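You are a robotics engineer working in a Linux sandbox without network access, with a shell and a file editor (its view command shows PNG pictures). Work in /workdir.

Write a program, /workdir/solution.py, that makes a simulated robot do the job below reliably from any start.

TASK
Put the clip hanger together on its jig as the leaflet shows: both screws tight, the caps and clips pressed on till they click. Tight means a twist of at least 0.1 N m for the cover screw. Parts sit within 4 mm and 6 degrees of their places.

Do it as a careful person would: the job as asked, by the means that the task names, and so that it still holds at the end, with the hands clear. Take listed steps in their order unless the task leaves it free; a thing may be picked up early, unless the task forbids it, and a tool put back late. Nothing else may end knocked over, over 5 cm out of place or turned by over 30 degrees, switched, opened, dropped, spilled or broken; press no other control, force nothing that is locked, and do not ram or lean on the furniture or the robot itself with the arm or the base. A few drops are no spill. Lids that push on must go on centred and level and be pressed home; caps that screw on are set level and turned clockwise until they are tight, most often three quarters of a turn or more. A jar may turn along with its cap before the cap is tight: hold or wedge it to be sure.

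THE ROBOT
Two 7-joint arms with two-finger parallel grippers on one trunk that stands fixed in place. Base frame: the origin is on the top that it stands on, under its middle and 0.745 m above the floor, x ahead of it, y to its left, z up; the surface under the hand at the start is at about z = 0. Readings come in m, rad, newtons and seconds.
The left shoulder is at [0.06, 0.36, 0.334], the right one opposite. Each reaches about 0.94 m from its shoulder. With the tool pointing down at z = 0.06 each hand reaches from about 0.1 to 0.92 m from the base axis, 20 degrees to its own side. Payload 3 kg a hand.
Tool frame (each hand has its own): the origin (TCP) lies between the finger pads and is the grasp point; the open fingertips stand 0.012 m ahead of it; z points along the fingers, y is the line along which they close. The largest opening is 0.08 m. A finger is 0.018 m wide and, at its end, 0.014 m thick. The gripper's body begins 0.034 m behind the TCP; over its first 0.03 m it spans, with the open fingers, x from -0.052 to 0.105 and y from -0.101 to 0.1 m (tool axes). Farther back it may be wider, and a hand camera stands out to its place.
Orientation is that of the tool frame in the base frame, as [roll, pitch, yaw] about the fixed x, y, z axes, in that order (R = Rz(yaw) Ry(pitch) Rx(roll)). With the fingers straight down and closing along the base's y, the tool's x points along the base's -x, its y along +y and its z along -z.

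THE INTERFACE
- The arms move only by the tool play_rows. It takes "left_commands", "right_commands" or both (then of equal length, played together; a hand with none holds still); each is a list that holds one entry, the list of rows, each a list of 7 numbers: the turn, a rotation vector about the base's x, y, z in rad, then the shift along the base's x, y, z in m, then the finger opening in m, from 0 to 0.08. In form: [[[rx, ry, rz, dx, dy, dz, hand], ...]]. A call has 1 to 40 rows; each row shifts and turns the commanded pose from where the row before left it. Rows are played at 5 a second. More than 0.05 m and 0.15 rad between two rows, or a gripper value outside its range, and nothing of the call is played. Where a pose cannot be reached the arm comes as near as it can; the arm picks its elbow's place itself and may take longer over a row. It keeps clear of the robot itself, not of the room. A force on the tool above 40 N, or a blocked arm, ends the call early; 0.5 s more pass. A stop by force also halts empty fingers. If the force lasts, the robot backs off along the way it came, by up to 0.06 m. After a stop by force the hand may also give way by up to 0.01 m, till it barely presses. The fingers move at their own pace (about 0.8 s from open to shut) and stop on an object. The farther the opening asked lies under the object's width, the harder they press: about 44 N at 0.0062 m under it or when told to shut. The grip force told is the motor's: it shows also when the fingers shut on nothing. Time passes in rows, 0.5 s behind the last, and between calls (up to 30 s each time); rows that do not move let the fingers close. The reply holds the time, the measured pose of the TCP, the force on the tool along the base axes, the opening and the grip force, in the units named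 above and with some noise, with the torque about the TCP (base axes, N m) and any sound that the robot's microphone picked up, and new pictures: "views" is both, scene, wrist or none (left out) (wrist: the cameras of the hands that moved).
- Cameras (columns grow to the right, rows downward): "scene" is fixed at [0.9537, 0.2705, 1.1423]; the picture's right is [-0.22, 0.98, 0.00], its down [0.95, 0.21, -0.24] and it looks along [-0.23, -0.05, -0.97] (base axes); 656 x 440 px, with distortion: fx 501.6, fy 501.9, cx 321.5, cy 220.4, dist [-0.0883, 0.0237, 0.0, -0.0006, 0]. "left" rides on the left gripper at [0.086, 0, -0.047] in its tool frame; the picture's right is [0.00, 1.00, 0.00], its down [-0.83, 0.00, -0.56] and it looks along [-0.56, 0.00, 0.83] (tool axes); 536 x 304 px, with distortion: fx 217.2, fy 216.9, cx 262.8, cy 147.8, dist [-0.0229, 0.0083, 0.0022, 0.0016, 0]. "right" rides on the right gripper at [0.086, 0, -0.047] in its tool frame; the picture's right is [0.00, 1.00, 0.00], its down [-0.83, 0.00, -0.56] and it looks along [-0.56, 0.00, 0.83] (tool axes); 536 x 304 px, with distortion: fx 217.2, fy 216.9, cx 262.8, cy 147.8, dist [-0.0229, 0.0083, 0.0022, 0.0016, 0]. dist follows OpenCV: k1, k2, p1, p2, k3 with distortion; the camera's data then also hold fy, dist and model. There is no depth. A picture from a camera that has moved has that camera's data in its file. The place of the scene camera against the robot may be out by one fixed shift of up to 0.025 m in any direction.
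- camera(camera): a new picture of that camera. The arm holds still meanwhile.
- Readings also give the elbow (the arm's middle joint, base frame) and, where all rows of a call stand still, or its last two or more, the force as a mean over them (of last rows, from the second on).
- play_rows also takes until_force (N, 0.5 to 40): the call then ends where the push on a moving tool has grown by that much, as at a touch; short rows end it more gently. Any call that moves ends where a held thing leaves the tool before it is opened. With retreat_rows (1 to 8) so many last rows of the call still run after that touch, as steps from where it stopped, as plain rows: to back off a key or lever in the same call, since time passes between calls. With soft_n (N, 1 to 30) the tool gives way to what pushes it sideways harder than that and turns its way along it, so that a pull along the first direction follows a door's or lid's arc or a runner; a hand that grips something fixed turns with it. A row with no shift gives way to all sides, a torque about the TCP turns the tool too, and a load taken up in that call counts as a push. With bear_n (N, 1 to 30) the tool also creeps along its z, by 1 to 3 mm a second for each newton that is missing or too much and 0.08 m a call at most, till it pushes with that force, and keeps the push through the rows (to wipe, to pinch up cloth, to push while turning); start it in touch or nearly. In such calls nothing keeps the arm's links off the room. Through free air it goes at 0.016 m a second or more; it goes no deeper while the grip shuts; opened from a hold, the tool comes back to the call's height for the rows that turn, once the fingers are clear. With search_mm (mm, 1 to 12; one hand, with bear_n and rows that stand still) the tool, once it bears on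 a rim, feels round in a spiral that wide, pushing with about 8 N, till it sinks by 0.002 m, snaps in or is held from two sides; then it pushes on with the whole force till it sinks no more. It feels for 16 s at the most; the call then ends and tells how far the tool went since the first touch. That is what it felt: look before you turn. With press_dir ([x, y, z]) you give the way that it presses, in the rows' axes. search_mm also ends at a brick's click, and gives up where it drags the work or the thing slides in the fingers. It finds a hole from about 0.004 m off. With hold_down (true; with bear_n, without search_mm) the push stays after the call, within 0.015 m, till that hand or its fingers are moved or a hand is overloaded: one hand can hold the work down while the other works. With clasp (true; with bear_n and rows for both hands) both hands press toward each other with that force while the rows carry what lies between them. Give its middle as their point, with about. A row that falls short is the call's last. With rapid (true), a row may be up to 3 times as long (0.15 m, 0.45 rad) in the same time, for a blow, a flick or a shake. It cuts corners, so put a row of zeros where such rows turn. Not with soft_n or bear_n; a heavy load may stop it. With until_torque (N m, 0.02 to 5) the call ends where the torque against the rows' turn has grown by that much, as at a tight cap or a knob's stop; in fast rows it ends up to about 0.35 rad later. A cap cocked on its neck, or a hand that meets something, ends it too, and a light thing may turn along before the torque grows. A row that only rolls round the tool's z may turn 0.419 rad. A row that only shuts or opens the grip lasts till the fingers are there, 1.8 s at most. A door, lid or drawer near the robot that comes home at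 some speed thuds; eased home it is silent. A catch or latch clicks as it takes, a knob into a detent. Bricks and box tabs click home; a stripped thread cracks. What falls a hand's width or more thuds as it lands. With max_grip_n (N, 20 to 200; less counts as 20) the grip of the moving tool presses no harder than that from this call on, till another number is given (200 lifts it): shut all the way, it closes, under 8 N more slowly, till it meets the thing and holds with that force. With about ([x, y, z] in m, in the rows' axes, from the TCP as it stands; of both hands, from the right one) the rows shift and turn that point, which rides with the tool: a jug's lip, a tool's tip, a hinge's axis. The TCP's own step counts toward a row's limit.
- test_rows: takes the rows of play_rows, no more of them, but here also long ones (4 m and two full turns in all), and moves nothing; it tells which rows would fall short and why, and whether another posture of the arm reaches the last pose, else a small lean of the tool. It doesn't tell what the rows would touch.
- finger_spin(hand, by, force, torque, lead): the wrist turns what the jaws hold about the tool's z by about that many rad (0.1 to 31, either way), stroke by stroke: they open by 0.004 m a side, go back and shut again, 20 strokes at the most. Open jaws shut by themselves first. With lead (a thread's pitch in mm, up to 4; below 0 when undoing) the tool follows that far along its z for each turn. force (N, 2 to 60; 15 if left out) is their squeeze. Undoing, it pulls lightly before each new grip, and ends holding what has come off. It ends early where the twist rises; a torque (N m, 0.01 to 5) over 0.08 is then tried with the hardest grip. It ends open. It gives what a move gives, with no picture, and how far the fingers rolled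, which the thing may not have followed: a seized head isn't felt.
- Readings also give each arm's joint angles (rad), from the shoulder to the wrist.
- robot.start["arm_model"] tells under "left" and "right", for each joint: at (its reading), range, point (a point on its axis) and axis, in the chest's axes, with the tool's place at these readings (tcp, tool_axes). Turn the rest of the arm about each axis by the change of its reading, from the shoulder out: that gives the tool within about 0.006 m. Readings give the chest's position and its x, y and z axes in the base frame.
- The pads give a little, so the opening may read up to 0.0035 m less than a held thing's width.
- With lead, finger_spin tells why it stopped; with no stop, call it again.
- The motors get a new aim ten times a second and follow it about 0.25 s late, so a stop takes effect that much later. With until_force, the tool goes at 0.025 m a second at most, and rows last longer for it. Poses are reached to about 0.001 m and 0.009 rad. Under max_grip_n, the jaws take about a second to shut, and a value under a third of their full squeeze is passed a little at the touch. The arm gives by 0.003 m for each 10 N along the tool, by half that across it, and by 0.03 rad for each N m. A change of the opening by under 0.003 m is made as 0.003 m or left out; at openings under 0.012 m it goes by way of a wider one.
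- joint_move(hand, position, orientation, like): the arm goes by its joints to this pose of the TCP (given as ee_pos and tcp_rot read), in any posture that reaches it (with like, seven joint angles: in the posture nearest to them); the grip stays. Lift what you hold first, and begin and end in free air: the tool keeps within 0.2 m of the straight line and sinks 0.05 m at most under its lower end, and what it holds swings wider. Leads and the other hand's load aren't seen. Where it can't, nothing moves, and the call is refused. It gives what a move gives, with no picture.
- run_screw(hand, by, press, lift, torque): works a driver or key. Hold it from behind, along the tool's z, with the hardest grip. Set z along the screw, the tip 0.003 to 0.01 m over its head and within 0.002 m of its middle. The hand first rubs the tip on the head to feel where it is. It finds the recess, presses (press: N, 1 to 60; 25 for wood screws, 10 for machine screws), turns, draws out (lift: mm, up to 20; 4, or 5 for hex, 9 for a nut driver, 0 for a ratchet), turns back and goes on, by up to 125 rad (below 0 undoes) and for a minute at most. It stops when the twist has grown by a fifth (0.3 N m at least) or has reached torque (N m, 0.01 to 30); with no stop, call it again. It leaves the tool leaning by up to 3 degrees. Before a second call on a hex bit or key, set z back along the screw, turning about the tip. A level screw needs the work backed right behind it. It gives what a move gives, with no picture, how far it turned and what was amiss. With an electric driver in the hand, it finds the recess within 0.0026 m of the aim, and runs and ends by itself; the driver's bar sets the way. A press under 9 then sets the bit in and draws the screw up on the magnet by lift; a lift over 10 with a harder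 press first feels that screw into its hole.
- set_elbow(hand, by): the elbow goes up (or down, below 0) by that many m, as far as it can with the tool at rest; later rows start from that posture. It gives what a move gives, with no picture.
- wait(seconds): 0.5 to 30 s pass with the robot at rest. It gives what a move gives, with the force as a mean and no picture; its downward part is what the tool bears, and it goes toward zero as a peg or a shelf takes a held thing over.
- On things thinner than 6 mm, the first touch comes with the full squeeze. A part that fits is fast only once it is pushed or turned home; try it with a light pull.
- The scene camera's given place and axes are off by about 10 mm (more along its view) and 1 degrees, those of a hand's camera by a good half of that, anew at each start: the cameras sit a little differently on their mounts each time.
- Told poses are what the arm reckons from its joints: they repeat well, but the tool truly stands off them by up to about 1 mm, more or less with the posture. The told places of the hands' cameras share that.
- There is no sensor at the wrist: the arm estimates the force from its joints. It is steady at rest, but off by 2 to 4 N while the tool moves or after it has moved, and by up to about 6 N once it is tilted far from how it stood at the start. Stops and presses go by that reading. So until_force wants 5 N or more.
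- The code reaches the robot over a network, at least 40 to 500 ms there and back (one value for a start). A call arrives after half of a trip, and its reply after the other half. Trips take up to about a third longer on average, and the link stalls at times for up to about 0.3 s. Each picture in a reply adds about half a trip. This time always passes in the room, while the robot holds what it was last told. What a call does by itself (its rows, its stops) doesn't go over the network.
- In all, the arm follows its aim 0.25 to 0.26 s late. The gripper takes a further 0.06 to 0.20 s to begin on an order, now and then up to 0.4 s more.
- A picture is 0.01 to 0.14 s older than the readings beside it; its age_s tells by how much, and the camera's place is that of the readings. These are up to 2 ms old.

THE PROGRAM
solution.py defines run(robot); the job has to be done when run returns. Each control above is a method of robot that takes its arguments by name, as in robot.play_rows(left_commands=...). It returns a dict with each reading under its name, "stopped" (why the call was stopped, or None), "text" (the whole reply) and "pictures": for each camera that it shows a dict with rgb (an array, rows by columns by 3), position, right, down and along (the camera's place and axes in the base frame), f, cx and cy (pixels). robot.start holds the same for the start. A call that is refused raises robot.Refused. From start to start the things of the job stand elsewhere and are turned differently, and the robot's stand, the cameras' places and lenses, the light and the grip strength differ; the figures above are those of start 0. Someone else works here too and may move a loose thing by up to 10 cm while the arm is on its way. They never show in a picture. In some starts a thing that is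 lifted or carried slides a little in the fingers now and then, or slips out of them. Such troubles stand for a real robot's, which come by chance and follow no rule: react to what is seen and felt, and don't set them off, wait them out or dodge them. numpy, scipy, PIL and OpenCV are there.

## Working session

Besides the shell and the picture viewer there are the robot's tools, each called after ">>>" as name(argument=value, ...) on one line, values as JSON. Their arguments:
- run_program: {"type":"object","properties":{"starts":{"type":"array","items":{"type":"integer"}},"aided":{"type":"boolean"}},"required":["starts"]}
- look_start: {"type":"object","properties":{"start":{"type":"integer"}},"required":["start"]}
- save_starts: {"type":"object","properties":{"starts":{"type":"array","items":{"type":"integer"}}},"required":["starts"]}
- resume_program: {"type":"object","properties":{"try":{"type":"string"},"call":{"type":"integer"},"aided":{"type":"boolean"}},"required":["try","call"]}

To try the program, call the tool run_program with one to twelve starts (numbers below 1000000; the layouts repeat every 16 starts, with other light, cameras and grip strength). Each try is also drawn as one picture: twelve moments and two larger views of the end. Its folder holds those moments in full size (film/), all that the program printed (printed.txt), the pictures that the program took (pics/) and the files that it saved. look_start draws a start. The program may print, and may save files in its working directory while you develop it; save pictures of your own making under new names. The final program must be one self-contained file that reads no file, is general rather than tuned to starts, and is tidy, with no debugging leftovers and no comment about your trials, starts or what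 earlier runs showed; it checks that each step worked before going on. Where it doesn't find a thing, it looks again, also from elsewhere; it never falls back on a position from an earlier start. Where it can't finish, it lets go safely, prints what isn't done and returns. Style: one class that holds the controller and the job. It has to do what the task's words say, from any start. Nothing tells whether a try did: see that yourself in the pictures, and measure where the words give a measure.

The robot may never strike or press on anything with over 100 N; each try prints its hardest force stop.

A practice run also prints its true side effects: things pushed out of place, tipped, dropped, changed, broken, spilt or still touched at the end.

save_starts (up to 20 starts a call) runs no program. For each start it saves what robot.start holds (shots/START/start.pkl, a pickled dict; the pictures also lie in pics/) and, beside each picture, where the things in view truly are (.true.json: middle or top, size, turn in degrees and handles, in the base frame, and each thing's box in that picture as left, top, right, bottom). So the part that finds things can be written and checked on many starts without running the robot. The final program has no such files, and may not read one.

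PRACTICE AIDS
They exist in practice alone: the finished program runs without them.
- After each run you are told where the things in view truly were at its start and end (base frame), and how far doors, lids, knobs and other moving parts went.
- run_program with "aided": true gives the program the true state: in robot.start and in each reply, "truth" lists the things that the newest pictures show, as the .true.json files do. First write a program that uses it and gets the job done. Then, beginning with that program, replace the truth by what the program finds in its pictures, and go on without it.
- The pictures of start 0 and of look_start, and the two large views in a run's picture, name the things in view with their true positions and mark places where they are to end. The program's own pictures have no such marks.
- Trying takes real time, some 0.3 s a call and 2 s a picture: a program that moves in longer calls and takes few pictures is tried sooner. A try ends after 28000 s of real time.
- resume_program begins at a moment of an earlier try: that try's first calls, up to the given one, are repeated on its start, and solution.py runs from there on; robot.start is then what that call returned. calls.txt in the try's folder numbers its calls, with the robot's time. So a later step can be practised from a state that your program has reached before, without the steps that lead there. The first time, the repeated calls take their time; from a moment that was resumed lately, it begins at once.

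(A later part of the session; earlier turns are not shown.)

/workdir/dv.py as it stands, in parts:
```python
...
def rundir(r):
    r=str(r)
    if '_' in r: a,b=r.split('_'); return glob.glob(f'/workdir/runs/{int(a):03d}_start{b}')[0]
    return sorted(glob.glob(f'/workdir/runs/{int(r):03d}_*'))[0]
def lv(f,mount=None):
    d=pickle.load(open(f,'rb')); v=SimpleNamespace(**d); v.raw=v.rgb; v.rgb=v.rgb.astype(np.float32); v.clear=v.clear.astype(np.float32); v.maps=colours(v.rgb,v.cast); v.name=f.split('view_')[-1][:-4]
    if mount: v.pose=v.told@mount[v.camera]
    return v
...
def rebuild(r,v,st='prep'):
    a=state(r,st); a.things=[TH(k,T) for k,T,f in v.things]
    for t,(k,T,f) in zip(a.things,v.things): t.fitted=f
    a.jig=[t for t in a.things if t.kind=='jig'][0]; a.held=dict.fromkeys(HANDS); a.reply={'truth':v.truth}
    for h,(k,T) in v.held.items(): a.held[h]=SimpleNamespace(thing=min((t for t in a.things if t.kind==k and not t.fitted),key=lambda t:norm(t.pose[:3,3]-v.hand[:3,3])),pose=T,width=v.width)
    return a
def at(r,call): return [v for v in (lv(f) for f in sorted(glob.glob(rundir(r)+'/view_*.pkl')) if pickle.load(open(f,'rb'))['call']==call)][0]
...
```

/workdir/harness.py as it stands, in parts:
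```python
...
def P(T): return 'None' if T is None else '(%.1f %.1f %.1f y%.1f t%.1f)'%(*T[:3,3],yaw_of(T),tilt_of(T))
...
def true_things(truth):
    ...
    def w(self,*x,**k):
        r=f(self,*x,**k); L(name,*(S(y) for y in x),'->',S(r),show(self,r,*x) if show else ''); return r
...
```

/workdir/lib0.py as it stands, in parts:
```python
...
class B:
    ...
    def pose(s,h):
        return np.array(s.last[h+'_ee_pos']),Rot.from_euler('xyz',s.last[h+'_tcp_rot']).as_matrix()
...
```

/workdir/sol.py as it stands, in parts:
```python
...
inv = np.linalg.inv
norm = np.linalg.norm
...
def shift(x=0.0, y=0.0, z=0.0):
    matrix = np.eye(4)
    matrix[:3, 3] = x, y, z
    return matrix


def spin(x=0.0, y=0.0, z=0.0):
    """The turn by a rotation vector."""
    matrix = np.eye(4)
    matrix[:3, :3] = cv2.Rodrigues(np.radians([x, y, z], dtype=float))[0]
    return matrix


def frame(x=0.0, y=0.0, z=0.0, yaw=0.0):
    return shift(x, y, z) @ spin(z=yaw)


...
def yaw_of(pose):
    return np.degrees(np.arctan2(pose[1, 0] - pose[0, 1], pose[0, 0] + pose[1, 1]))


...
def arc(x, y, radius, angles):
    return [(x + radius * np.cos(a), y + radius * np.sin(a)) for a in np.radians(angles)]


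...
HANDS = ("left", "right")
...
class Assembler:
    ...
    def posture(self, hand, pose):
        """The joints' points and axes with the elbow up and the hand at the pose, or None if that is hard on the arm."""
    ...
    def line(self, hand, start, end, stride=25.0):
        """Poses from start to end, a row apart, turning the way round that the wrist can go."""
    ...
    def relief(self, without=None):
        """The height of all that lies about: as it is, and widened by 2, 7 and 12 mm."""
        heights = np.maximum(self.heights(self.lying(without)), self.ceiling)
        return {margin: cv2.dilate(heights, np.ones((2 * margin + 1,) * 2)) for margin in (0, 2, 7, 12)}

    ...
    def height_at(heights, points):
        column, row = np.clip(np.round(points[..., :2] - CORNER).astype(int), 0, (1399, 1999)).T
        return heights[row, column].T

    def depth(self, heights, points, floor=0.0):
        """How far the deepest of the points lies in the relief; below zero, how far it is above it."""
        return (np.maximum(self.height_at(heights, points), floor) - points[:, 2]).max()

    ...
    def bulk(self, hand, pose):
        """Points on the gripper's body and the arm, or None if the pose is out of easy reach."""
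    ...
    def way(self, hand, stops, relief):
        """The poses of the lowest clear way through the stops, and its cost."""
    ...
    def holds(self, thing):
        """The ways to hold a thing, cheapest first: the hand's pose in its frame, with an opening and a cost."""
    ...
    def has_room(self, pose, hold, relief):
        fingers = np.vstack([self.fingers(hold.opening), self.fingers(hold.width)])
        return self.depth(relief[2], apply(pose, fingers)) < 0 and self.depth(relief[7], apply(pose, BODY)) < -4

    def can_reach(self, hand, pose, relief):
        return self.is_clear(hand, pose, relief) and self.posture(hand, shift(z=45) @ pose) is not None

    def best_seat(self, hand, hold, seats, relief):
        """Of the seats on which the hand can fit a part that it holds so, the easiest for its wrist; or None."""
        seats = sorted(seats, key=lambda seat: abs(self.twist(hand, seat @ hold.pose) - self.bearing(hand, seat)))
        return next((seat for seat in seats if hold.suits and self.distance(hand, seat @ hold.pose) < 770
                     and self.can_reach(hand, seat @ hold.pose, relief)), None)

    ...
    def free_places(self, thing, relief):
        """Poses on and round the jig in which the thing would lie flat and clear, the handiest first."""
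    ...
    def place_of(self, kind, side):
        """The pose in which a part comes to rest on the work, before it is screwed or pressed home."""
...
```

```bash
cd /workdir && W=700 python3 an.py 45; cat lg.sh ls.sh tru.py
```

```text
239 897 |yoke@129 f |hook@179 f SLIP@222 |right@251 f |lefta@300 f |cover@347 |s1@374 f |s2@463 f |tight@556 |bar@611 v17 ~-2 |cap11@654 v4 ~-1 snap24. |cap22@692 SLIP@700 snap19. |clip11@735 SLIP@749 v2 snap12. |clip22@788 v5 ~5 ~5 v7 ~5 ~4 v5 ~5 ~4 noinsert@846 f snap19.
240 834 |yoke@130 SLIP@140 f |hook@189 SLIP@199 f |right@240 v13 ~1 |lefta@268 |cover@295 SLIP@308 f |s1@362 nopick@372 f f |s2@487 f |tight@590 |bar@635 |cap11@674 snap16. |cap22@706 snap18. |clip11@739 snap25. |clip22@781 f v3 ~1 snap15.
241 825 |yoke@125 f |hook@167 f |right@225 v13 ~0 |lefta@253 |cover@287 |s1@314 f v6 ~-1 |s2@412 nopick@424 nopick@435 nopick@450 f f v6 ~-0 |tight@562 |bar@623 v16 ~-2 |cap11@664 snap18. |cap22@697 snap22. |clip11@736 snap16. |clip22@781 snap13.
242 834 |yoke@126 f |hook@171 f |right@212 |lefta@244 f |cover@309 |s1@334 unseen@343 again nopick@357 f |s2@451 f f |tight@560 |bar@611 v18 ~-1 |cap11@651 snap13. |cap22@694 v4 ~-1 snap26. |clip11@732 snap10. |clip22@772 f snap20.
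243 750 |yoke@122 f |hook@172 f |right@211 |lefta@239 f |cover@299 f |s1@352 f LEANT@405 BLOCKED@405 |s2@454 f f f f f f f f f f f f
244 600 |yoke@125 f |hook@169 f |right@213 |lefta@243 f |cover@290 |s1@318 f f |s2@436 f v6 ~-1 v4 ~-2
245 868 |yoke@131 f |hook@174 f |right@213 |lefta@240 f |cover@286 |s1@317 f |s2@423 f |tight@526 |bar@600 |cap11@638 f v4 ~-1 snap22. |cap22@708 f v4 ~-0 snap23. |clip11@775 snap17. |clip22@825 snap11.
247 782 |yoke@128 f |hook@170 f |right@233 v19 ~1 |lefta@262 |cover@297 |s1@329 f |s2@439 f |tight@538 |bar@610 v13 ~1 |cap11@650 snap-1. |cap22@672 snap18. |clip11@705 snap15. |clip22@740 snap14.
248 835 |yoke@124 f |hook@171 f |right@229 |lefta@256 f |cover@303 |s1@330 f v6 ~-0 |s2@427 f f |tight@545 |bar@591 v17 ~-2 |cap11@631 f v7 ~1 snap26. |cap22@692 f v5 ~-0 snap16. |clip11@754 snap10. |clip22@789 v2 snap22.
250 784 |yoke@130 f |hook@181 f |right@220 f |lefta@256 f |cover@302 v4 ~-0 |s1@337 f v6 ~-0 |s2@431 f |tight@524 SLIP@540 |bar@579 |cap11@620 snap14. |cap22@649 snap24. |clip11@687 v8 ~1 snap20. |clip22@737 snap16.
251 891 |yoke@134 f |hook@183 f |right@221 |lefta@249 f |cover@301 |s1@328 f f v7 ~-1 norun_down@423 f f v2 |s2@528 f |tight@617 |bar@662 f |cap11@719 v5 ~-1 snap28. |cap22@765 f v4 ~-1 snap10. |clip11@820 snap12. |clip22@854 snap12.
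252 846 |yoke@126 f |hook@172 f |right@226 |lefta@253 v21 ~2 |cover@288 |s1@316 f |s2@418 f |tight@516 |bar@567 f v20 ~0 |cap11@637 v5 ~-1 snap22. |cap22@680 f v3 ~-1 snap19. |clip11@737 f snap26. |clip22@790 f snap17.
#!/bin/bash
# lg.sh RUN_START [from-pattern] [n] [exclude] [width]   (exclude 'q' = only traces, no calls)
d=$(ls -d /workdir/runs/$(printf %03d ${1%_*})_start${1#*_})
x="${4:-spot|  fit|raiseelbow|travel|settle|ease |setfing}"
[ "$x" = q ] && x='^  '
sed -n "/${2:-.}/,\$p" $d/log.txt | grep -vE "$x" | sed -E 's/ +/ /g; s/row [0-9]+ \((left|right) hand\): //; s/views=wrist //; s/until_//g; s/\.00//g; s/, approached as far as the arm can//; s/.(stops so far|hardest press)[^}]*//' | cut -c1-${5:-170} | head -${3:-60}
#!/bin/bash
# ls.sh RUN_START from to : one short token per call
d=$(ls -d /workdir/runs/$(printf %03d ${1%_*})_start${1#*_})
python3 - $d/log.txt $2 $3 <<'P'
import sys,re
o=[];last=None
for l in open(sys.argv[1]):
    l=re.sub(r"'stops so far[^}]*|\{'the (left|right) tool went.*",'',l).replace('{}','')
    m=re.match(r'\s+#(\d+) \d+s (\w+) (\w) .*?\((\S+) (\S+) (\S+) y(\S+) t(\S+)\) w(\S+) F \[.*?\](?: q\S+)?(.*)',l)
    if not m or not int(sys.argv[2])<=int(m[1])<=int(sys.argv[3]): continue
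    if m[2] in('travel','raiseelbow','settle','ease','setfingers','aimat','liftoff','straddle','park') and not re.search('blocked|left the|above',m[10]): continue
    k=m[2]+m[3]; t='%d,%d,%.1f/%d/%d'%tuple(float(m[i]) for i in range(4,9))+('!'+re.sub(r'row \d+ \(\w+ hand\): ','',m[10]).strip()[:22] if m[10].strip() else '')
    if k==last:
        if m[2] in('survey','press','tighten','calibrate'): continue
        o.append(t)
    else: o.append('| #%s %s %s'%(m[1],k,t))
    last=k
print(' '.join(o))
P
# tru.py RUN_START from to kind... : true places over the views
exec(open('dv.py').read())
last=None
for f in sorted(glob.glob(rundir(sys.argv[1])+'/view_*.pkl')):
    d=pickle.load(open(f,'rb'))
    if not int(sys.argv[2])<=d['call']<=int(sys.argv[3]): continue
    s=' | '.join('%s %s y%s t%s'%(k,p.round().astype(int),t['yaw'],t['tilt']) for k,T,p,t in true_things(d['truth']) if k in sys.argv[4:])
    if s!=last and s: print(d['call'],f.split('_')[-1][:-4],s)
    last=s
```

```bash
cd /workdir && ./lg.sh 45_243 "STEP screw2" 40 q 200; python3 tru.py 45_243 454 750 screw | head -20; ./lg.sh 45_243 "#400 " 10 spot 250
```

```text
STEP screw2
seek [v76 v77] screw [822.6 -3. 4.3] 60 screw(815.4 -3.0 2.2 y0.0 t74.0) True -> (816.4 -5.0 2.2 y0.0 t74.0) 
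measure screw(815.4 -3.0 2.2 y0.0 t74.0) (816.4 -5.0 2.2 y0.0 t74.0) [v76 v77] -> [0.68 (829.0 -15.5 2.2 y105.0 t74.0)] err [ 0.1 -0.5 0.3] yaw 0.0 tilt 74
measure screw(815.4 -3.0 2.2 y0.0 t74.0) (815.4 -3.0 2.2 y0.0 t74.0) [v76 v77] -> [0.68 (829.0 -15.5 2.2 y105.0 t74.0)] err [ 0.1 -0.5 0.3] yaw 0.0 tilt 74
inspect right screw(829.0 -15.5 2.2 y105.0 t74.0) -> [v76 v77] 
measure screw(829.0 -15.5 2.2 y105.0 t74.0) (829.0 -15.5 2.2 y105.0 t74.0) [v78] -> [0.77 (828.6 -16.1 2.2 y102.0 t74.0)] err [ 0.1 -1. 0.3] yaw 0.0 tilt 74
measure screw(829.0 -15.5 2.2 y105.0 t74.0) (829.0 -15.5 2.2 y105.0 t74.0) [v76 v77 v78] -> [0.69 (829.0 -15.5 2.2 y105.0 t74.0)] err [ 0.1 -0.5 0.3] yaw 0.0 tilt 74
pick right screw(829.0 -15.5 2.2 y105.0 t74.0) {pose=(-10.1 -0.6 10.4 y74.9 t75.0) opening=31 cost=4.57} [v76 v77] -> True 
put_down right (829.0 -15.5 2.2 y105.0 t74.0) -> None 
ferry right [(665.6 146.3 29.2 y90.2 t0.0) (665.6 146.3 29.2 y120.2 t0.0) (665.6 146.3 29.2 y150.2 t0.0) (665.6 146.3 29.2 y-179.8 t0.0) (665.6 146.3 29.2 y-149.8 t0.0) (665.6 146.3 29.2 y-119.8 t0.0)
seek [v79 v80] screw [827.7 -9.2 7.1] 60 screw(829.5 -16.2 5.0 y105.3 t73.8) True -> (817.5 -7.2 2.2 y0.0 t74.0) 
measure screw(829.5 -16.2 5.0 y105.3 t73.8) (817.5 -7.2 2.2 y0.0 t74.0) [v79 v80] -> [0.71 (829.7 -17.3 2.2 y102.0 t74.0)] err [ 0.2 -1.2 0.3] yaw 0.0 tilt 74
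measure screw(829.5 -16.2 5.0 y105.3 t73.8) (829.5 -16.2 5.0 y105.3 t73.8) [v79 v80] -> [0.70 (830.4 -17.1 2.2 y108.0 t74.0)] err [ 0.2 -1.2 0.3] yaw 0.0 tilt 74
inspect right screw(829.7 -17.3 2.2 y102.0 t74.0) -> [v79 v80] 
measure screw(829.7 -17.3 2.2 y102.0 t74.0) (829.7 -17.3 2.2 y102.0 t74.0) [v81] -> [0.75 (829.7 -17.3 2.2 y102.0 t74.0)] err [ 0.2 -1.2 0.3] yaw 0.0 tilt 74
measure screw(829.7 -17.3 2.2 y102.0 t74.0) (829.7 -17.3 2.2 y102.0 t74.0) [v79 v80 v81] -> [0.71 (830.0 -17.2 2.2 y105.0 t74.0)] err [ 0.2 -1.2 0.3] yaw 0.0 tilt 74
pick right screw(830.0 -17.2 2.2 y105.0 t74.0) {pose=(-10.1 -0.6 10.4 y74.9 t75.0) opening=31 cost=4.57} [v79 v80] -> True 
put_down right (830.0 -17.2 2.2 y105.0 t74.0) -> None 
ferry right [(665.6 146.3 29.2 y90.2 t0.0) (665.6 146.3 29.2 y120.2 t0.0) (665.6 146.3 29.2 y150.2 t0.0) (665.6 146.3 29.2 y-179.8 t0.0) (665.6 146.3 29.2 y-149.8 t0.0) (665.6 146.3 29.2 y-119.8 t0.0)
seek [v82 v83] screw [826.9 -10.7 5.1] 60 screw(828.8 -17.7 3.0 y104.6 t74.0) True -> (816.7 -9.7 2.2 y0.0 t74.0) 
measure screw(828.8 -17.7 3.0 y104.6 t74.0) (816.7 -9.7 2.2 y0.0 t74.0) [v82 v83] -> [0.71 (828.9 -20.3 2.2 y102.0 t74.0)] err [-0.6 -1.2 0.3] yaw 0.0 tilt 74
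measure screw(828.8 -17.7 3.0 y104.6 t74.0) (828.8 -17.7 3.0 y104.6 t74.0) [v82 v83] -> [0.70 (828.9 -20.3 2.2 y102.0 t74.0)] err [-0.6 -1.2 0.3] yaw 0.0 tilt 74
inspect right screw(828.9 -20.3 2.2 y102.0 t74.0) -> [v82 v83] 
measure screw(828.9 -20.3 2.2 y102.0 t74.0) (828.9 -20.3 2.2 y102.0 t74.0) [v84] -> [0.72 (829.4 -20.8 2.2 y102.0 t74.0)] err [-0.1 -1.7 0.3] yaw 0.0 tilt 74
measure screw(828.9 -20.3 2.2 y102.0 t74.0) (828.9 -20.3 2.2 y102.0 t74.0) [v82 v83 v84] -> [0.69 (829.3 -20.2 2.2 y105.0 t74.0)] err [-0.6 -1.2 0.3] yaw 0.0 tilt 74
pick right screw(829.3 -20.2 2.2 y105.0 t74.0) {pose=(-10.1 -0.6 10.4 y74.9 t75.0) opening=31 cost=4.57} [v82 v83] -> True 
put_down right (829.3 -20.2 2.2 y105.0 t74.0) -> None 
ferry right [(665.6 146.3 29.2 y90.2 t0.0) (665.6 146.3 29.2 y120.2 t0.0) (665.6 146.3 29.2 y150.2 t0.0) (665.6 146.3 29.2 y-179.8 t0.0) (665.6 146.3 29.2 y-149.8 t0.0) (665.6 146.3 29.2 y-119.8 t0.0)
seek [v85 v86] screw [827.5 -13.1 6.4] 60 screw(829.4 -20.1 4.3 y105.2 t74.1) True -> (818.3 -12.1 2.2 y0.0 t74.0) 
measure screw(829.4 -20.1 4.3 y105.2 t74.1) (818.3 -12.1 2.2 y0.0 t74.0) [v85 v86] -> [0.68 (829.5 -22.7 2.2 y102.0 t74.0)] err [-0. -0.6 0.3] yaw 0.0 tilt 74
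measure screw(829.4 -20.1 4.3 y105.2 t74.1) (829.4 -20.1 4.3 y105.2 t74.1) [v85 v86] -> [0.67 (829.5 -22.7 2.2 y102.0 t74.0)] err [-0. -0.6 0.3] yaw 0.0 tilt 74
inspect right screw(829.5 -22.7 2.2 y102.0 t74.0) -> [v85 v86] 
measure screw(829.5 -22.7 2.2 y102.0 t74.0) (829.5 -22.7 2.2 y102.0 t74.0) [v87] -> [0.75 (829.5 -23.2 2.2 y102.0 t74.0)] err [-0. -1.1 0.3] yaw 0.0 tilt 74
measure screw(829.5 -22.7 2.2 y102.0 t74.0) (829.5 -22.7 2.2 y102.0 t74.0) [v85 v86 v87] -> [0.68 (829.9 -22.6 2.2 y105.0 t74.0)] err [-0. -0.6 0.3] yaw 0.0 tilt 74
pick right screw(829.9 -22.6 2.2 y105.0 t74.0) {pose=(-10.1 -0.6 10.4 y74.9 t75.0) opening=31 cost=4.57} [v85 v86] -> True 
put_down right (829.9 -22.6 2.2 y105.0 t74.0) -> None 
ferry right [(665.6 146.3 29.2 y90.2 t0.0) (665.6 146.3 29.2 y120.2 t0.0) (665.6 146.3 29.2 y150.2 t0.0) (665.6 146.3 29.2 y-179.8 t0.0) (665.6 146.3 29.2 y-149.8 t0.0) (665.6 146.3 29.2 y-119.8 t0.0)
seek [v88 v89] screw [828.4 -14.9 6.3] 60 screw(830.3 -21.8 4.2 y105.3 t74.0) True -> (818.2 -13.9 2.2 y0.0 t74.0) 
measure screw(830.3 -21.8 4.2 y105.3 t74.0) (818.2 -13.9 2.2 y0.0 t74.0) [v88 v89] -> [0.70 (830.4 -23.9 2.2 y102.0 t74.0)] err [-0.1 -0.9 0.3] yaw 0.0 tilt 74
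measure screw(830.3 -21.8 4.2 y105.3 t74.0) (830.3 -21.8 4.2 y105.3 t74.0) [v88 v89] -> [0.70 (830.8 -23.8 2.2 y105.0 t74.0)] err [-0.1 -0.9 0.3] yaw 0.0 tilt 74
460 inspect screw [827  -8   4] y-30.0 t74 | screw [665 194  32] y117.0 t0
488 inspect screw [828  -9   4] y-28.0 t74 | screw [665 194  32] y117.0 t0
514 inspect screw [828 -12   4] y-31.0 t74 | screw [665 194  32] y117.0 t0
539 inspect screw [828 -15   4] y-31.0 t74 | screw [665 194  32] y117.0 t0
564 inspect screw [829 -16   4] y-29.0 t74 | screw [665 194  32] y117.0 t0
590 inspect screw [831 -19   4] y-32.0 t74 | screw [665 194  32] y117.0 t0
615 inspect screw [833 -21   4] y-29.0 t74 | screw [665 194  32] y117.0 t0
638 inspect screw [833 -22   4] y-27.0 t74 | screw [665 194  32] y117.0 t0
660 inspect screw [834 -26   4] y-28.0 t74 | screw [665 194  32] y117.0 t0
683 inspect screw [835 -27   4] y-28.0 t74 | screw [665 194  32] y117.0 t0
705 inspect screw [836 -30   4] y-24.0 t74 | screw [665 194  32] y117.0 t0
727 inspect screw [837 -31   4] y-23.0 t74 | screw [665 194  32] y117.0 t0
 #400 784s travel l (444.9 -213.2 60.5 y-153.1 t45.1) w25.0 F [-4. 1. 1.] q0.0/472 
 #401 785s pick l (445.1 -213.0 60.2 y-153.1 t45.1) w25.0 F [-4. 1. 1.] q0.0/472 
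measure screw(462.0 -203.9 2.2 y-153.0 t74.0) (462.0 -203.9 2.2 y-153.0 t74.0) [v73] -> [0.78 (462.5 -203.9 2.2 y-153.0 t74.0)] err [ 1.1 -0.2 0.3] yaw 0.0 tilt 74
measure screw(462.0 -203.9 2.2 y-153.0 t74.0) (462.0 -203.9 2.2 y-153.0 t74.0) [v71 v72 v73] -> [0.73 (462.0 -203.9 2.2 y-153.0 t74.0)] err [ 0.6 -0.2 0.3] yaw 0.0 tilt 74
 #402 786s pick l (444.3 -213.3 45.6 y-152.9 t45.1) w25.0 F [-3. 2. 0.] q0.0/462 
 #403 788s pick l f=8 (444.1 -213.4 15.1 y-153.1 t45.1) w25.0 F [-2. 0. 1.] q0.0/441 
 #404 789s setfingers l (444.1 -213.5 15.1 y-153.1 t45.1) w9.0 F [-2. 0. 1.] q0.0/441 
pick left screw(462.0 -203.9 2.2 y-153.0 t74.0) {pose=(-7.4 0.0 21.6 y0.0 t29.0) opening=25 cost=0.57} [v71 v72] -> True 
take screw [(665.5 194.3 29.2 y90.2 t0.0) (665.5 194.3 29.2 y120.2 t0.0) (665.5 194.3 29.2 y150.2 t0.0) (665.5 194.3 29.2 y-179.8 t0.0) (665.5 194.3 29.2 y-149.8 t0.0) (665.5 194.3 29.2 y-119.8 t0.0)] -> [left (665.5 194.3 29.2 y-59.8 t0.0)] 
 #405 793s travel l (569.8 -96.7 181.5 y-126.9 t33.8) w9.0 F [-3. 2. 1.] q0.0/571 the arm was blocked {'the left forearm leant on something, up to 19 N': ''}
```

```bash
cd /workdir && ./lg.sh 45_244 "STEP screw2" 50 q 200; python3 tru.py 45_244 436 750 screw | head -20; ./ls.sh 45_244 470 600
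```

```text
STEP screw2
seek [v77 v78] screw [ 683. -160. 12.3] 60 screw(675.8 -160.0 10.2 y0.0 t74.0) True -> (675.8 -157.0 10.2 y0.0 t74.0) 
measure screw(675.8 -160.0 10.2 y0.0 t74.0) (675.8 -157.0 10.2 y0.0 t74.0) [v77 v78] -> [0.76 (688.0 -166.6 10.2 y114.0 t74.0)] err [ 0. -1. 0.3] yaw 0.0 tilt 74
measure screw(675.8 -160.0 10.2 y0.0 t74.0) (675.8 -160.0 10.2 y0.0 t74.0) [v77 v78] -> [0.77 (688.0 -166.6 10.2 y114.0 t74.0)] err [ 0. -1. 0.3] yaw 0.0 tilt 74
inspect right screw(688.0 -166.6 10.2 y114.0 t74.0) -> [v77 v78] 
measure screw(688.0 -166.6 10.2 y114.0 t74.0) (688.0 -166.6 10.2 y114.0 t74.0) [v79] -> [0.71 (687.5 -166.1 10.2 y114.0 t74.0)] err [-0.5 -0.5 0.3] yaw 0.0 tilt 74
measure screw(688.0 -166.6 10.2 y114.0 t74.0) (688.0 -166.6 10.2 y114.0 t74.0) [v77 v78 v79] -> [0.73 (688.0 -166.6 10.2 y114.0 t74.0)] err [ 0. -1. 0.3] yaw 0.0 tilt 74
pick right screw(688.0 -166.6 10.2 y114.0 t74.0) {pose=(-7.4 0.0 21.6 y0.0 t29.0) opening=25 cost=0.57} [v77 v78] -> True 
put_down right (488.8 -72.8 2.2 y30.0 t74.0) -> None 
ferry right [(668.3 147.6 29.2 y93.5 t0.0) (668.3 147.6 29.2 y123.5 t0.0) (668.3 147.6 29.2 y153.5 t0.0) (668.3 147.6 29.2 y-176.5 t0.0) (668.3 147.6 29.2 y-146.5 t0.0) (668.3 147.6 29.2 y-116.5 t0.0)
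seek [v80 v81] screw [493.3 -67.9 5.6] 60 screw(487.1 -71.5 3.5 y30.2 t73.9) True -> (489.1 -62.9 2.2 y0.0 t74.0) 
measure screw(487.1 -71.5 3.5 y30.2 t73.9) (489.1 -62.9 2.2 y0.0 t74.0) [v80 v81] -> [0.60 (487.1 -70.0 2.2 y30.0 t74.0)] err [0.3 0.6 0.3] yaw 0.0 tilt 74
measure screw(487.1 -71.5 3.5 y30.2 t73.9) (487.1 -71.5 3.5 y30.2 t73.9) [v80 v81] -> [0.59 (488.0 -70.6 2.2 y36.0 t74.0)] err [0.8 0.6 0.3] yaw 0.0 tilt 74
inspect left screw(487.1 -70.0 2.2 y30.0 t74.0) -> [v80 v81] 
measure screw(487.1 -70.0 2.2 y30.0 t74.0) (487.1 -70.0 2.2 y30.0 t74.0) [v82] -> [0.73 (486.6 -69.5 2.2 y30.0 t74.0)] err [-0.2 1.1 0.3] yaw 0.0 tilt 74
measure screw(487.1 -70.0 2.2 y30.0 t74.0) (487.1 -70.0 2.2 y30.0 t74.0) [v80 v81 v82] -> [0.62 (487.1 -69.5 2.2 y30.0 t74.0)] err [0.3 1.1 0.3] yaw 0.0 tilt 74
pick left screw(487.1 -69.5 2.2 y30.0 t74.0) {pose=(-7.4 0.0 21.6 y0.0 t29.0) opening=25 cost=0.57} [v80 v81] -> True 
take screw [(668.3 147.6 29.2 y93.5 t0.0) (668.3 147.6 29.2 y123.5 t0.0) (668.3 147.6 29.2 y153.5 t0.0) (668.3 147.6 29.2 y-176.5 t0.0) (668.3 147.6 29.2 y-146.5 t0.0) (668.3 147.6 29.2 y-116.5 t0.0)]
aim_at left (668.3 147.6 29.2 y-56.5 t0.0) -> (664.7 153.0 51.7 y-56.5 t29.0) 
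aim_at left (668.3 147.6 29.2 y-56.5 t0.0) -> (664.5 153.3 51.7 y-56.5 t29.0) 
lower left (664.5 153.3 51.7 y-56.5 t29.0) 4 -> 6.26 
feel left (664.5 153.3 51.7 y-56.5 t29.0) -> -1.14 
aim_at left (668.3 147.6 29.2 y-56.5 t0.0) -> (665.0 153.2 51.7 y-56.6 t29.0) 
aim_at left (668.3 147.6 29.2 y-56.5 t0.0) -> (664.7 153.4 51.7 y-56.5 t29.0) 
lower left (664.7 153.4 51.7 y-56.5 t29.0) 4 -> 4.06 
feel left (664.7 153.4 51.7 y-56.5 t29.0) -> -1.64 
insert left (668.3 147.6 29.2 y-56.5 t0.0) 6 -> True 
lower left (668.3 147.6 47.0 y-19.3 t0.0) 3 6 -> 0.50 
touch left [668.33 147.56 35] 22 -> 0.50 
lower left (668.3 147.6 47.0 y-19.3 t0.0) 3 6 -> 10.10 
touch left [668.33 147.56 35] 0 -> 10.10 
lower left (668.3 147.6 47.0 y-19.3 t0.0) 3 6 -> 9.80 
touch left [668.33 147.56 35] 0 -> 9.80 
lower left (668.3 147.6 47.0 y-19.3 t0.0) 3 6 -> 9.90 
touch left [668.33 147.56 35] 0 -> 9.90 
lower left (668.3 147.6 47.0 y-19.3 t0.0) 3 6 -> 9.60 
touch left [668.33 147.56 35] 0 -> 9.60 
lower left (668.3 147.6 47.0 y-19.3 t0.0) 3 6 -> 9.90 
touch left [668.33 147.56 35] 0 -> 9.90 
lower left (668.3 147.6 47.0 y-19.3 t0.0) 3 6 -> 9.80 
touch left [668.33 147.56 35] 0 -> 9.80 
lower left (668.3 147.6 47.0 y-19.3 t0.0) 3 6 -> 9.80 
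touch left [668.33 147.56 35] 0 -> 9.80 
END prep 125/260 yoke 169/367 hook 213/456 rightarm 243/508 leftarm 290/590 cover 318/634 screw1 436/977
441 inspect screw [665 194  32] y133.0 t0 | screw [ 685 -159   12] y-18.0 t74
463 inspect screw [493 -67   4] y-103.0 t74
479 aimat screw [665 194  32] y133.0 t0 | screw [670 148  67] y145.0 t4
481 aimat screw [665 194  32] y133.0 t0 | screw [669 147  48] y145.0 t4
490 aimat screw [665 194  32] y133.0 t0 | screw [670 145  69] y151.0 t33
492 aimat screw [665 194  32] y133.0 t0 | screw [671 145  50] y151.0 t33
| #472 pickl 504,-60,60.6/29/44 504,-60,46.0/29/44 504,-60,15.3/29/44 | #480 insertl 664,152,63.2/-56/29 | #483 lowerl 664,153,58.0/-56/29!TOUCH | #485 feell 658,158,50.6/-58/29!SANK | #486 insertl 664,153,63.4/-56/29 665,153,64.0/-56/29 | #494 lowerl 664,153,55.8/-56/29!TOUCH | #496 feell 665,155,50.1/-56/29 | #498 letgol 664,156,76.5/-57/28 | #504 lowerl 668,147,47.5/-19/0!TOUCH 669,147,57.1/-19/0!TOUCH | #518 rundownl 668,146,56.7/-19/0!the jaws are shut, and | #521 unwindl 668,146,68.9/-12/0 | #527 lowerl 669,147,56.8/-19/0!TOUCH | #532 rundownl 668,147,56.7/-19/0!the jaws are shut, and | #535 unwindl 668,147,68.3/-13/0 | #541 lowerl 668,148,56.9/-19/0!TOUCH | #546 rundownl 668,147,56.7/-19/0!the jaws are shut, and | #549 unwindl 667,148,68.7/-13/0 | #553 lowerl 668,147,56.6/-19/0!TOUCH | #558 rundownl 667,146,57.1/-19/0!the jaws are shut, and | #561 unwindl 667,146,68.1/-13/0 | #566 lowerl 668,148,56.9/-19/0!TOUCH | #571 rundownl 667,147,56.8/-19/0!the jaws are shut, and | #574 unwindl 667,147,68.1/-13/0 | #579 lowerl 668,148,56.8/-19/0!TOUCH | #584 rundownl 668,147,56.8/-19/0!the jaws are shut, and | #587 unwindl 668,148,68.3/-14/0 | #590 lowerl 668,147,56.8/-19/0!TOUCH | #595 rundownl 666,146,57.2/-59/0!the grip shut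 on nothi | #598 unwindl 665,146,69.2/-22/0
```

```bash
cd /workdir && cat dv.py; ./lg.sh 45_244 "#518 " 1 xxx 400; grep -n "fit review" runs/045_start244/log.txt | cut -c1-120
```

```text
import pickle,glob,sys,time,os
exec(open('/workdir/sol.py').read())
exec('import pickle as _pk\ndef P'+open('/workdir/harness.py').read().split('def P',1)[1].split('_s=spot')[0])
def rundir(r):
    r=str(r)
    if '_' in r: a,b=r.split('_'); return glob.glob(f'/workdir/runs/{int(a):03d}_start{b}')[0]
    return sorted(glob.glob(f'/workdir/runs/{int(r):03d}_*'))[0]
def lv(f,mount=None):
    d=pickle.load(open(f,'rb')); v=SimpleNamespace(**d); v.raw=v.rgb; v.rgb=v.rgb.astype(np.float32); v.clear=v.clear.astype(np.float32); v.maps=colours(v.rgb,v.cast); v.name=f.split('view_')[-1][:-4]
    if mount: v.pose=v.told@mount[v.camera]
    return v
def views(r,pat='*',cal=True):
    d=rundir(r); m=pickle.load(open(d+'/cal.pkl','rb'))[1] if cal and os.path.exists(d+'/cal.pkl') else None
    return [lv(f,m) for f in sorted(glob.glob(f'{d}/view_{pat}.pkl'))]
def seen(r): return pickle.load(open(rundir(r)+'/seen.pkl','rb'))
def jigof(r): return pickle.load(open(rundir(r)+'/cal.pkl','rb'))[0]
TH=Assembler.thing
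def state(r,name):
    a=Assembler.__new__(Assembler); vars(a).update(pickle.load(open(rundir(r)+f'/state_{name}.pkl','rb'))[2])
    for t in a.things: t.model=MODELS[t.kind]
    a.misses=[]
    return a
SURVEYS=['8_16','8_18','9_19','9_23','9_25','9_27','9_29']
def label(im,t): 
    im=np.ascontiguousarray(np.clip(im,0,255).astype(np.uint8)); cv2.putText(im,str(t),(3,14),0,0.45,(255,0,255),1); return im
def draw(v,kind,T,sc=1,col=(255,0,255),im=None,edges=None):
    if im is None: im=cv2.resize(v.raw,None,fx=sc,fy=sc,interpolation=cv2.INTER_CUBIC)
    for p in project(v,apply(T,((MODELS[kind].edges if MODELS[kind].edges is not None else silhouette(v,MODELS[kind],T)) if edges is None else edges)[:,:3])): cv2.circle(im,tuple(np.int32(np.clip(((p+.5)*sc-.5)*8,-1e6,1e6))),4,col,-1,cv2.LINE_AA,3)
    return im
def crop(v,im,point,w,h,sc=1):
    c=(project(v,np.array(point,float)[None])[0]+.5)*sc
    return cv2.warpAffine(im,np.float32([[1,0,round(w/2-c[0])],[0,1,round(h/2-c[1])]]),(w,h))
def sheet(f,ims,cols,sc=1):
    ims=[cv2.resize(np.clip(i,0,255).astype(np.uint8),None,fx=sc,fy=sc,interpolation=cv2.INTER_CUBIC if sc>=1 else cv2.INTER_AREA) for i in ims]
    h=max(i.shape[0] for i in ims);w=max(i.shape[1] for i in ims);W=np.zeros((-(-len(ims)//cols)*h,cols*w,3),np.uint8)
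    for k,i in enumerate(ims): W[k//cols*h:k//cols*h+i.shape[0],k%cols*w:k%cols*w+i.shape[1]]=i
    cv2.imwrite(f,W[:,:,::-1])
if __name__=='__main__' and sys.argv[0].endswith('dv.py'):
    r=sys.argv[1]; cols=int(sys.argv[2]); sc=float(sys.argv[3])
    vs=[v for q in r.split(',') for p in sys.argv[4:] for v in views(q,p)]
    sheet('/workdir/v/a.png',[label(v.raw.copy(),v.name) for v in vs],cols,sc)
def rebuild(r,v,st='prep'):
    a=state(r,st); a.things=[TH(k,T) for k,T,f in v.things]
    for t,(k,T,f) in zip(a.things,v.things): t.fitted=f
    a.jig=[t for t in a.things if t.kind=='jig'][0]; a.held=dict.fromkeys(HANDS); a.reply={'truth':v.truth}
    for h,(k,T) in v.held.items(): a.held[h]=SimpleNamespace(thing=min((t for t in a.things if t.kind==k and not t.fitted),key=lambda t:norm(t.pose[:3,3]-v.hand[:3,3])),pose=T,width=v.width)
    return a
def at(r,call): return [v for v in (lv(f) for f in sorted(glob.glob(rundir(r)+'/view_*.pkl')) if pickle.load(open(f,'rb'))['call']==call)][0]
def L(*a): pass
 #518 1160s rundown l finger_spin by=19 force=20 torque=0.08 lead=1 (668.7 146.5 56.7 y-19.5 t0.2) w0.0 F [-0. 1. 1.] q-0.2/524 the jaws are shut, and hold nothing {'fingers rolled': 0.0, 'strokes': 0}
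281:  fit review [92] 1.00 [ 0.34  0.28  0.   -0.    0.    0.01]
368:  fit review [86] 0.99 [-0.04 -0.28  0.   -0.    0.   -0.07]
369:  fit review [44] 1.00 [ 0.27 -0.34  0.   -0.    0.    0.67]
431:  fit review [65] 0.92 [-0.14  0.1   0.    0.    0.    0.23]
432:  fit review [110] 0.94 [ 0.26 -0.09  0.   -0.   -0.   -0.05]
433:  fit review [44] 0.97 [-0.11 -0.24 -0.    0.   -0.   -0.33]
529:  fit review [48] 0.90 [ 0.45 -0.15  0.   -0.   -0.   -0.1 ]
530:  fit review [109] 0.97 [ 0.26  0.05  0.   -0.   -0.    0.02]
531:  fit review [110] 0.95 [ 0.56 -0.35  0.   -0.    0.    0.01]
532:  fit review [44] 0.91 [ 0.29  0.08 -0.   -0.    0.   -0.1 ]
593:  fit review [15] 0.63 [ 0.07 -1.69  0.    0.    0.    3.45]
594:  fit review [120] 0.91 [ 0.18 -0.11  0.    0.   -0.    0.17]
595:  fit review [79] 0.94 [ 0.23 -0.38  0.    0.    0.    0.11]
596:  fit review [77] 0.95 [-0.91 -0.2   0.   -0.    0.    0.04]
```

```bash
cd /workdir && sed -n '/#404 /,/#412 /p' runs/045_start243/log.txt | grep '#' | cut -c1-200; cat > t34.py <<'E'
exec(open('dv.py').read())
v=at('45_243',401); a=rebuild('45_243',v,'cover')
for t in a.things:
    if t.kind in('leaflet','screwdriver'): print(t.kind,P(t.pose))
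print([ (k,P(T)) for k,T,p,t in true_things(v.truth) if k=='leaflet'])
E
python3 t34.py; cat runs/045_start243/calls.txt | sed -n '405,408p' | cut -c1-600
```

```text
   #404 789s setfingers l   (444.1 -213.5 15.1 y-153.1 t45.1) w9.0 F [-2.  0.  1.] q0.0/441  
   #405 793s travel l   (569.8 -96.7 181.5 y-126.9 t33.8) w9.0 F [-3.  2.  1.] q0.0/571 row 13 (left hand): the arm was blocked {'the left forearm leant on something, up to 19 N': ''}
   #406 795s travel l   (615.1 51.4 139.2 y-93.1 t25.4) w9.0 F [-3.  1.  1.] q0.1/583  
   #407 797s travel l   (662.5 199.8 83.3 y-59.9 t28.8) w9.0 F [-1.  0.  1.] q0.7/527  
   #408 799s raiseelbow l set_elbow by=0.30 (662.3 199.8 83.3 y-60.0 t28.7) w9.0 F [-2.  1.  0.] q0.5/553  {'left hand out of reach, approached as far as the arm can': 'row 1'}
   #409 800s aimat l  views=wrist (662.3 199.8 83.2 y-60.0 t28.7) w9.0 F [-2.  1.  1.] q0.5/554  
   #410 801s insert l   (661.7 199.5 64.5 y-60.0 t28.7) w9.0 F [-2. -0.  1.] q0.5/542  
   #411 802s aimat l  views=wrist (661.5 199.4 64.3 y-60.0 t28.7) w9.0 F [-1. -0.  1.] q0.5/542  
   #412 804s settle l   (661.6 199.5 61.5 y-59.7 t28.8) w9.0 F [-2.  0.  1.] q0.5/539  
leaflet (462.4 173.5 0.0 y105.0 t0.0)
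screwdriver (418.9 593.6 0.0 y0.0 t0.0)
[('leaflet', '(460.3 175.5 0.5 y106.0 t0.0)')]
405 792.7 s play_rows
406 795.0 s play_rows
407 797.1 s play_rows
408 798.8 s set_elbow
```

```bash
cd /workdir && cat > t34.py <<'E'
exec(open('dv.py').read())
v=at('45_243',401); a=rebuild('45_243',v,'cover')
sc=min((t for t in a.things if t.kind=='screw'),key=lambda t:norm(t.pose[:2,3]-(462,-204)))
hold=[h for h in a.holds(sc) if h.suits][0]
a.held['left']=SimpleNamespace(thing=sc,pose=inv(hold.pose),width=9); a.opening['left']=0
start=sc.pose@hold.pose; seat=frame(665.5,194.3,29.2,-59.8); goal=shift(z=31)@seat@hold.pose
rel=a.relief()
cost,poses=a.way('left',[start,goal],rel); print(cost,len(a.line('left',start,goal)))
for p in [start]+poses:
    b=a.bulk('left',p); po=a.posture('left',p)
    if b is None: print(P(p),None); continue
    d=a.height_at(rel[0],b)-b[:,2]; i=d.argmax()
    print(P(p),'%.0f %.0f'%(d[i],a.depth(rel[12],b)),b[i].round(),po[0][3:6].round().tolist())
E
python3 t34.py
```

```text
424.7444908109185 19
(445.3 -212.4 15.3 y-153.0 t45.0) -7 -7 [ 377. -230.    7.] [[190.0, 81.0, 442.0], [321.0, -201.0, 202.0], [321.0, -201.0, 202.0]]
(445.3 -212.4 45.2 y-153.0 t45.0) -37 -37 [ 377. -230.   37.] [[186.0, 88.0, 463.0], [319.0, -200.0, 231.0], [319.0, -200.0, 231.0]]
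(445.3 -212.4 75.0 y-153.0 t45.0) -67 -67 [ 377. -230.   67.] [[182.0, 95.0, 481.0], [317.0, -200.0, 259.0], [317.0, -200.0, 259.0]]
(448.2 -207.0 109.8 y-151.8 t44.4) -102 -85 [ 380. -226.  102.] [[178.0, 108.0, 505.0], [319.0, -191.0, 293.0], [319.0, -191.0, 293.0]]
(451.0 -201.5 144.5 y-150.5 t43.9) -137 -116 [ 383. -222.  137.] [[174.0, 122.0, 526.0], [320.0, -183.0, 327.0], [320.0, -183.0, 327.0]]
(453.9 -196.1 179.2 y-149.3 t43.3) -172 -130 [ 386. -217.  172.] [[169.0, 136.0, 545.0], [322.0, -175.0, 360.0], [322.0, -175.0, 360.0]]
(456.7 -190.7 213.9 y-148.1 t42.7) -207 -124 [ 389. -213.  207.] [[164.0, 151.0, 562.0], [323.0, -166.0, 393.0], [323.0, -166.0, 393.0]]
(462.4 -179.8 243.3 y-145.6 t41.6) -184 -134 [356. -65. 456.] [[161.0, 168.0, 578.0], [328.0, -151.0, 421.0], [328.0, -151.0, 421.0]]
(468.1 -168.9 272.6 y-143.2 t40.5) -177 -67 [370. -71. 449.] [[156.0, 185.0, 592.0], [332.0, -136.0, 449.0], [332.0, -136.0, 449.0]]
(479.5 -147.2 297.7 y-138.3 t38.4) -104 -33 [381. -71. 366.] [[152.0, 209.0, 608.0], [345.0, -106.0, 473.0], [345.0, -106.0, 473.0]]
(490.9 -125.4 297.7 y-133.4 t36.4) -56 -8 [402. -65. 290.] [[152.0, 226.0, 617.0], [359.0, -75.0, 473.0], [359.0, -75.0, 473.0]]
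(502.3 -103.7 297.7 y-128.5 t34.4) -43 -29 [400. -65. 277.] [[151.0, 241.0, 624.0], [372.0, -46.0, 472.0], [372.0, -46.0, 472.0]]
(513.7 -82.0 276.8 y-123.6 t32.6) -34 -20 [376. -57. 306.] [[156.0, 249.0, 626.0], [388.0, -16.0, 451.0], [388.0, -16.0, 451.0]]
(525.1 -60.2 264.5 y-118.7 t30.9) -46 -21 [387. -42. 294.] [[160.0, 258.0, 628.0], [402.0, 13.0, 438.0], [402.0, 13.0, 438.0]]
(536.5 -38.5 251.1 y-113.8 t29.4) -59 -34 [348.  35. 331.] [[166.0, 265.0, 628.0], [415.0, 42.0, 422.0], [415.0, 42.0, 422.0]]
(547.9 -16.7 225.0 y-108.9 t28.0) -34 -34 [346.  48. 306.] [[178.0, 268.0, 624.0], [429.0, 71.0, 394.0], [429.0, 71.0, 394.0]]
(559.3 5.0 194.8 y-103.9 t26.9) -14 -14 [343.  64. 286.] [[196.0, 268.0, 617.0], [444.0, 101.0, 363.0], [444.0, 101.0, 363.0]]
(570.6 26.8 176.5 y-99.0 t26.0) -19 -5 [354.  84. 268.] [[209.0, 272.0, 611.0], [454.0, 127.0, 340.0], [454.0, 127.0, 340.0]]
(576.3 37.6 160.7 y-96.6 t25.7) -18 3 [360.  95. 252.] [[220.0, 272.0, 605.0], [460.0, 141.0, 323.0], [460.0, 141.0, 323.0]]
(582.0 48.5 144.9 y-94.1 t25.4) -16 9 [334. 122. 278.] [[231.0, 273.0, 598.0], [464.0, 154.0, 305.0], [464.0, 154.0, 305.0]]
(587.7 59.4 128.6 y-91.7 t25.2) -4 13 [357. 106. 238.] [[243.0, 273.0, 590.0], [468.0, 166.0, 286.0], [468.0, 166.0, 286.0]]
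(593.4 70.2 112.3 y-89.2 t25.0) -3 24 [358. 121. 224.] [[253.0, 271.0, 582.0], [466.0, 173.0, 266.0], [466.0, 173.0, 266.0]]
(599.1 81.1 95.6 y-86.8 t25.0) -18 0 [381. 107. 211.] [[251.0, 245.0, 572.0], [442.0, 130.0, 249.0], [442.0, 130.0, 249.0]]
(604.8 92.0 78.8 y-84.3 t25.0) None
(616.2 113.7 71.3 y-79.4 t25.3) -62 -45 [584. 147.  87.] [[267.0, 238.0, 556.0], [477.0, 114.0, 248.0], [477.0, 114.0, 248.0]]
(627.6 135.5 74.8 y-74.5 t25.8) -65 -57 [583. 250.  77.] [[271.0, 254.0, 559.0], [496.0, 140.0, 257.0], [496.0, 140.0, 257.0]]
(639.0 157.2 78.3 y-69.6 t26.6) -61 -61 [577. 264.  73.] [[276.0, 269.0, 561.0], [514.0, 169.0, 265.0], [514.0, 169.0, 265.0]]
(650.4 178.9 81.8 y-64.7 t27.7) -61 -61 [581. 281.  73.] [[281.0, 284.0, 562.0], [530.0, 198.0, 271.0], [530.0, 198.0, 271.0]]
(661.8 200.7 81.8 y-59.8 t29.0) -59 -59 [586. 298.  71.] [[288.0, 298.0, 560.0], [547.0, 228.0, 274.0], [547.0, 228.0, 274.0]]
(661.8 200.7 81.8 y-59.8 t29.0) -59 -59 [586. 298.  71.] [[288.0, 298.0, 560.0], [547.0, 228.0, 274.0], [547.0, 228.0, 274.0]]
```

```bash
cd /workdir && cat >> t34.py <<'E'
print()
direct=a.line('left',start,goal)
for radius in (120,240):
  for x,y in arc(0,0,radius,range(0,360,60)):
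    other=a.way('left',[start,shift(x,y)@direct[len(direct)//2],goal],rel); cost,poses=min((cost,poses),other,key=lambda w:w[0])
print(cost)
for p in poses[:18]:
    b=a.bulk('left',p); po=a.posture('left',p)
    if b is None: print(P(p),None); continue
    d=a.height_at(rel[0],b)-b[:,2]; i=d.argmax()
    print(P(p),'%.0f %.0f'%(d[i],a.depth(rel[12],b)),b[i].round(),po[0][3:5].round().tolist())
import time; t=time.time()
for i in range(100): a.bulk('left',start)
print((time.time()-t)*10,'ms')
E
python3 t34.py | sed -n '/^$/,$p'
```

```text
83.09323110261533
(445.3 -212.4 54.7 y-153.0 t45.0) -46 -46 [ 377. -230.   46.] [[185.0, 90.0, 469.0], [319.0, -200.0, 240.0]]
(454.3 -204.0 76.1 y-151.1 t44.1) -68 -42 [ 386. -224.   68.] [[187.0, 101.0, 487.0], [328.0, -188.0, 261.0]]
(463.3 -195.7 97.5 y-149.2 t43.3) -90 -21 [ 396. -217.   90.] [[188.0, 112.0, 504.0], [337.0, -176.0, 283.0]]
(469.3 -190.1 122.9 y-148.0 t42.7) -65 -44 [357. -73. 337.] [[187.0, 124.0, 520.0], [342.0, -167.0, 307.0]]
(475.3 -184.5 148.4 y-146.7 t42.1) -68 -48 [355. -71. 340.] [[185.0, 135.0, 535.0], [347.0, -159.0, 331.0]]
(481.3 -179.0 173.9 y-145.5 t41.6) -90 -46 [358. -62. 362.] [[182.0, 146.0, 549.0], [352.0, -151.0, 355.0]]
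(499.3 -162.2 182.2 y-141.7 t39.9) -54 -32 [360. -63. 326.] [[188.0, 160.0, 559.0], [371.0, -127.0, 364.0]]
(517.3 -145.5 182.2 y-137.9 t38.3) -17 -1 [361. -67. 289.] [[195.0, 171.0, 564.0], [391.0, -104.0, 364.0]]
(535.3 -128.8 182.2 y-134.1 t36.7) 8 8 [357. -77. 264.] [[202.0, 182.0, 568.0], [411.0, -80.0, 363.0]]
(553.3 -112.1 182.2 y-130.4 t35.2) 8 8 [376. -57. 264.] [[209.0, 192.0, 571.0], [430.0, -57.0, 362.0]]
(571.3 -95.3 182.2 y-126.6 t33.7) 9 9 [368. -34. 263.] [[217.0, 201.0, 573.0], [449.0, -34.0, 361.0]]
(589.3 -78.6 173.9 y-122.8 t32.3) -2 8 [369.  -8. 264.] [[227.0, 208.0, 570.0], [468.0, -11.0, 351.0]]
(607.3 -61.9 159.2 y-119.0 t31.0) -15 6 [354.  13. 287.] [[240.0, 213.0, 564.0], [488.0, 12.0, 335.0]]
(625.3 -45.2 127.7 y-115.3 t29.8) -18 4 [361.  28. 280.] [[260.0, 215.0, 548.0], [509.0, 35.0, 303.0]]
(643.3 -28.4 98.8 y-111.5 t28.7) -32 -9 [381.  45. 253.] [[280.0, 218.0, 530.0], [530.0, 57.0, 273.0]]
(661.3 -11.7 68.0 y-107.7 t27.8) -44 -21 [401.  62. 223.] [[300.0, 223.0, 508.0], [549.0, 80.0, 240.0]]
(679.3 5.0 60.6 y-103.9 t26.9) -34 -32 [578.  40.  46.] [[310.0, 230.0, 499.0], [562.0, 100.0, 227.0]]
(677.3 26.8 60.9 y-99.0 t26.0) -34 -34 [577.  73.  46.] [[311.0, 242.0, 506.0], [556.0, 126.0, 223.0]]
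1.3309121131896973 ms
```

```bash
cd /workdir && cat > t35.py <<'E'
exec(open('dv.py').read())
v=[lv(f) for f in glob.glob(rundir('45_243')+'/view_078*')][0]; a=rebuild('45_243',v,'screw1')
print([(t.kind,P(t.pose)) for t in a.things if not t.fitted])
sc=min((t for t in a.things if t.kind=='screw'),key=lambda t:norm(t.pose[:2,3]-(829,-15)))
seats=[a.place_of('screw',-1)@spin(z=y) for y in range(0,360,30)]
plan=a.plan(sc,seats,['right']); hold=plan.hold; print(P(sc.pose@hold.pose),hold.cost)
a.held['right']=SimpleNamespace(thing=sc,pose=inv(hold.pose),width=9); rel=a.relief()
t=time.time(); pl=a.free_places(sc,rel); print(len(pl),time.time()-t)
ok=[p for p in pl if a.can_reach('right',p@hold.pose,rel)]; print(len(ok),time.time()-t)
import collections
for h in HANDS:
    hd=[x for x in a.holds(sc) if x.suits][0]; print(h,a.best_seat(h,hd,seats,rel) is not None)
    good=[p for p in pl[::3] if a.has_room(p@hd.pose,hd,rel) and a.can_reach(h,p@hd.pose,rel)]
    print(len(good),collections.Counter(round(yaw_of(p)/30)*30 for p in good),time.time()-t)
    both=[p for p in good if a.can_reach('right',p@hold.pose,rel)]; print(len(both),[P(p) for p in both[:5]])
print(collections.Counter(round(yaw_of(p)/30)*30 for p in ok))
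E
python3 t35.py
```

```text
[('base', '(60.0 360.1 0.0 y0.0 t0.0)'), ('base', '(60.0 -359.9 0.0 y0.0 t0.0)'), ('jig', '(665.5 169.8 0.0 y90.0 t0.0)'), ('leaflet', '(462.4 173.5 0.0 y105.0 t0.0)'), ('screwdriver', '(418.9 593.6 0.0 y0.0 t0.0)'), ('board', '(630.4 -221.5 0.0 y77.6 t0.0)'), ('bar', '(788.9 559.5 0.0 y95.0 t0.0)'), ('cap', '(827.2 -87.5 0.0 y0.0 t0.0)'), ('cap', '(524.2 506.5 0.0 y0.0 t0.0)'), ('clip', '(565.6 460.9 0.0 y0.0 t0.0)'), ('clip', '(590.2 610.6 0.0 y5.0 t0.0)'), ('screw', '(829.0 -15.5 2.2 y105.0 t74.0)')]
(827.7 -8.4 14.9 y-165.0 t20.0) 4.571428571428571
4220 0.18334674835205078
620 11.21808123588562
left True
166 Counter({90: 34, 60: 30, -30: 22, -60: 17, 30: 16, 0: 16, 120: 15, -90: 14, -150: 1, -120: 1}) 12.298989295959473
7 ['(715.3 -137.5 2.2 y90.0 t74.0)', '(675.3 -137.5 2.2 y90.0 t74.0)', '(655.3 -137.5 2.2 y90.0 t74.0)', '(651.7 -116.5 2.2 y60.0 t74.0)', '(591.7 -116.4 2.2 y60.0 t74.0)']
right False
26 Counter({120: 5, -90: 4, -60: 4, 0: 4, 90: 3, -150: 2, 30: 2, 60: 1, -30: 1}) 14.226379156112671
13 ['(798.9 -136.6 2.2 y120.0 t74.0)', '(778.9 -136.6 2.2 y120.0 t74.0)', '(758.9 -136.6 2.2 y120.0 t74.0)', '(738.9 -136.5 2.2 y120.0 t74.0)', '(715.3 -137.5 2.2 y90.0 t74.0)']
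Counter({-150: 82, 180: 78, -90: 68, -120: 64, 0: 61, 90: 57, -60: 51, -30: 46, 120: 39, 60: 37, 30: 37})
```

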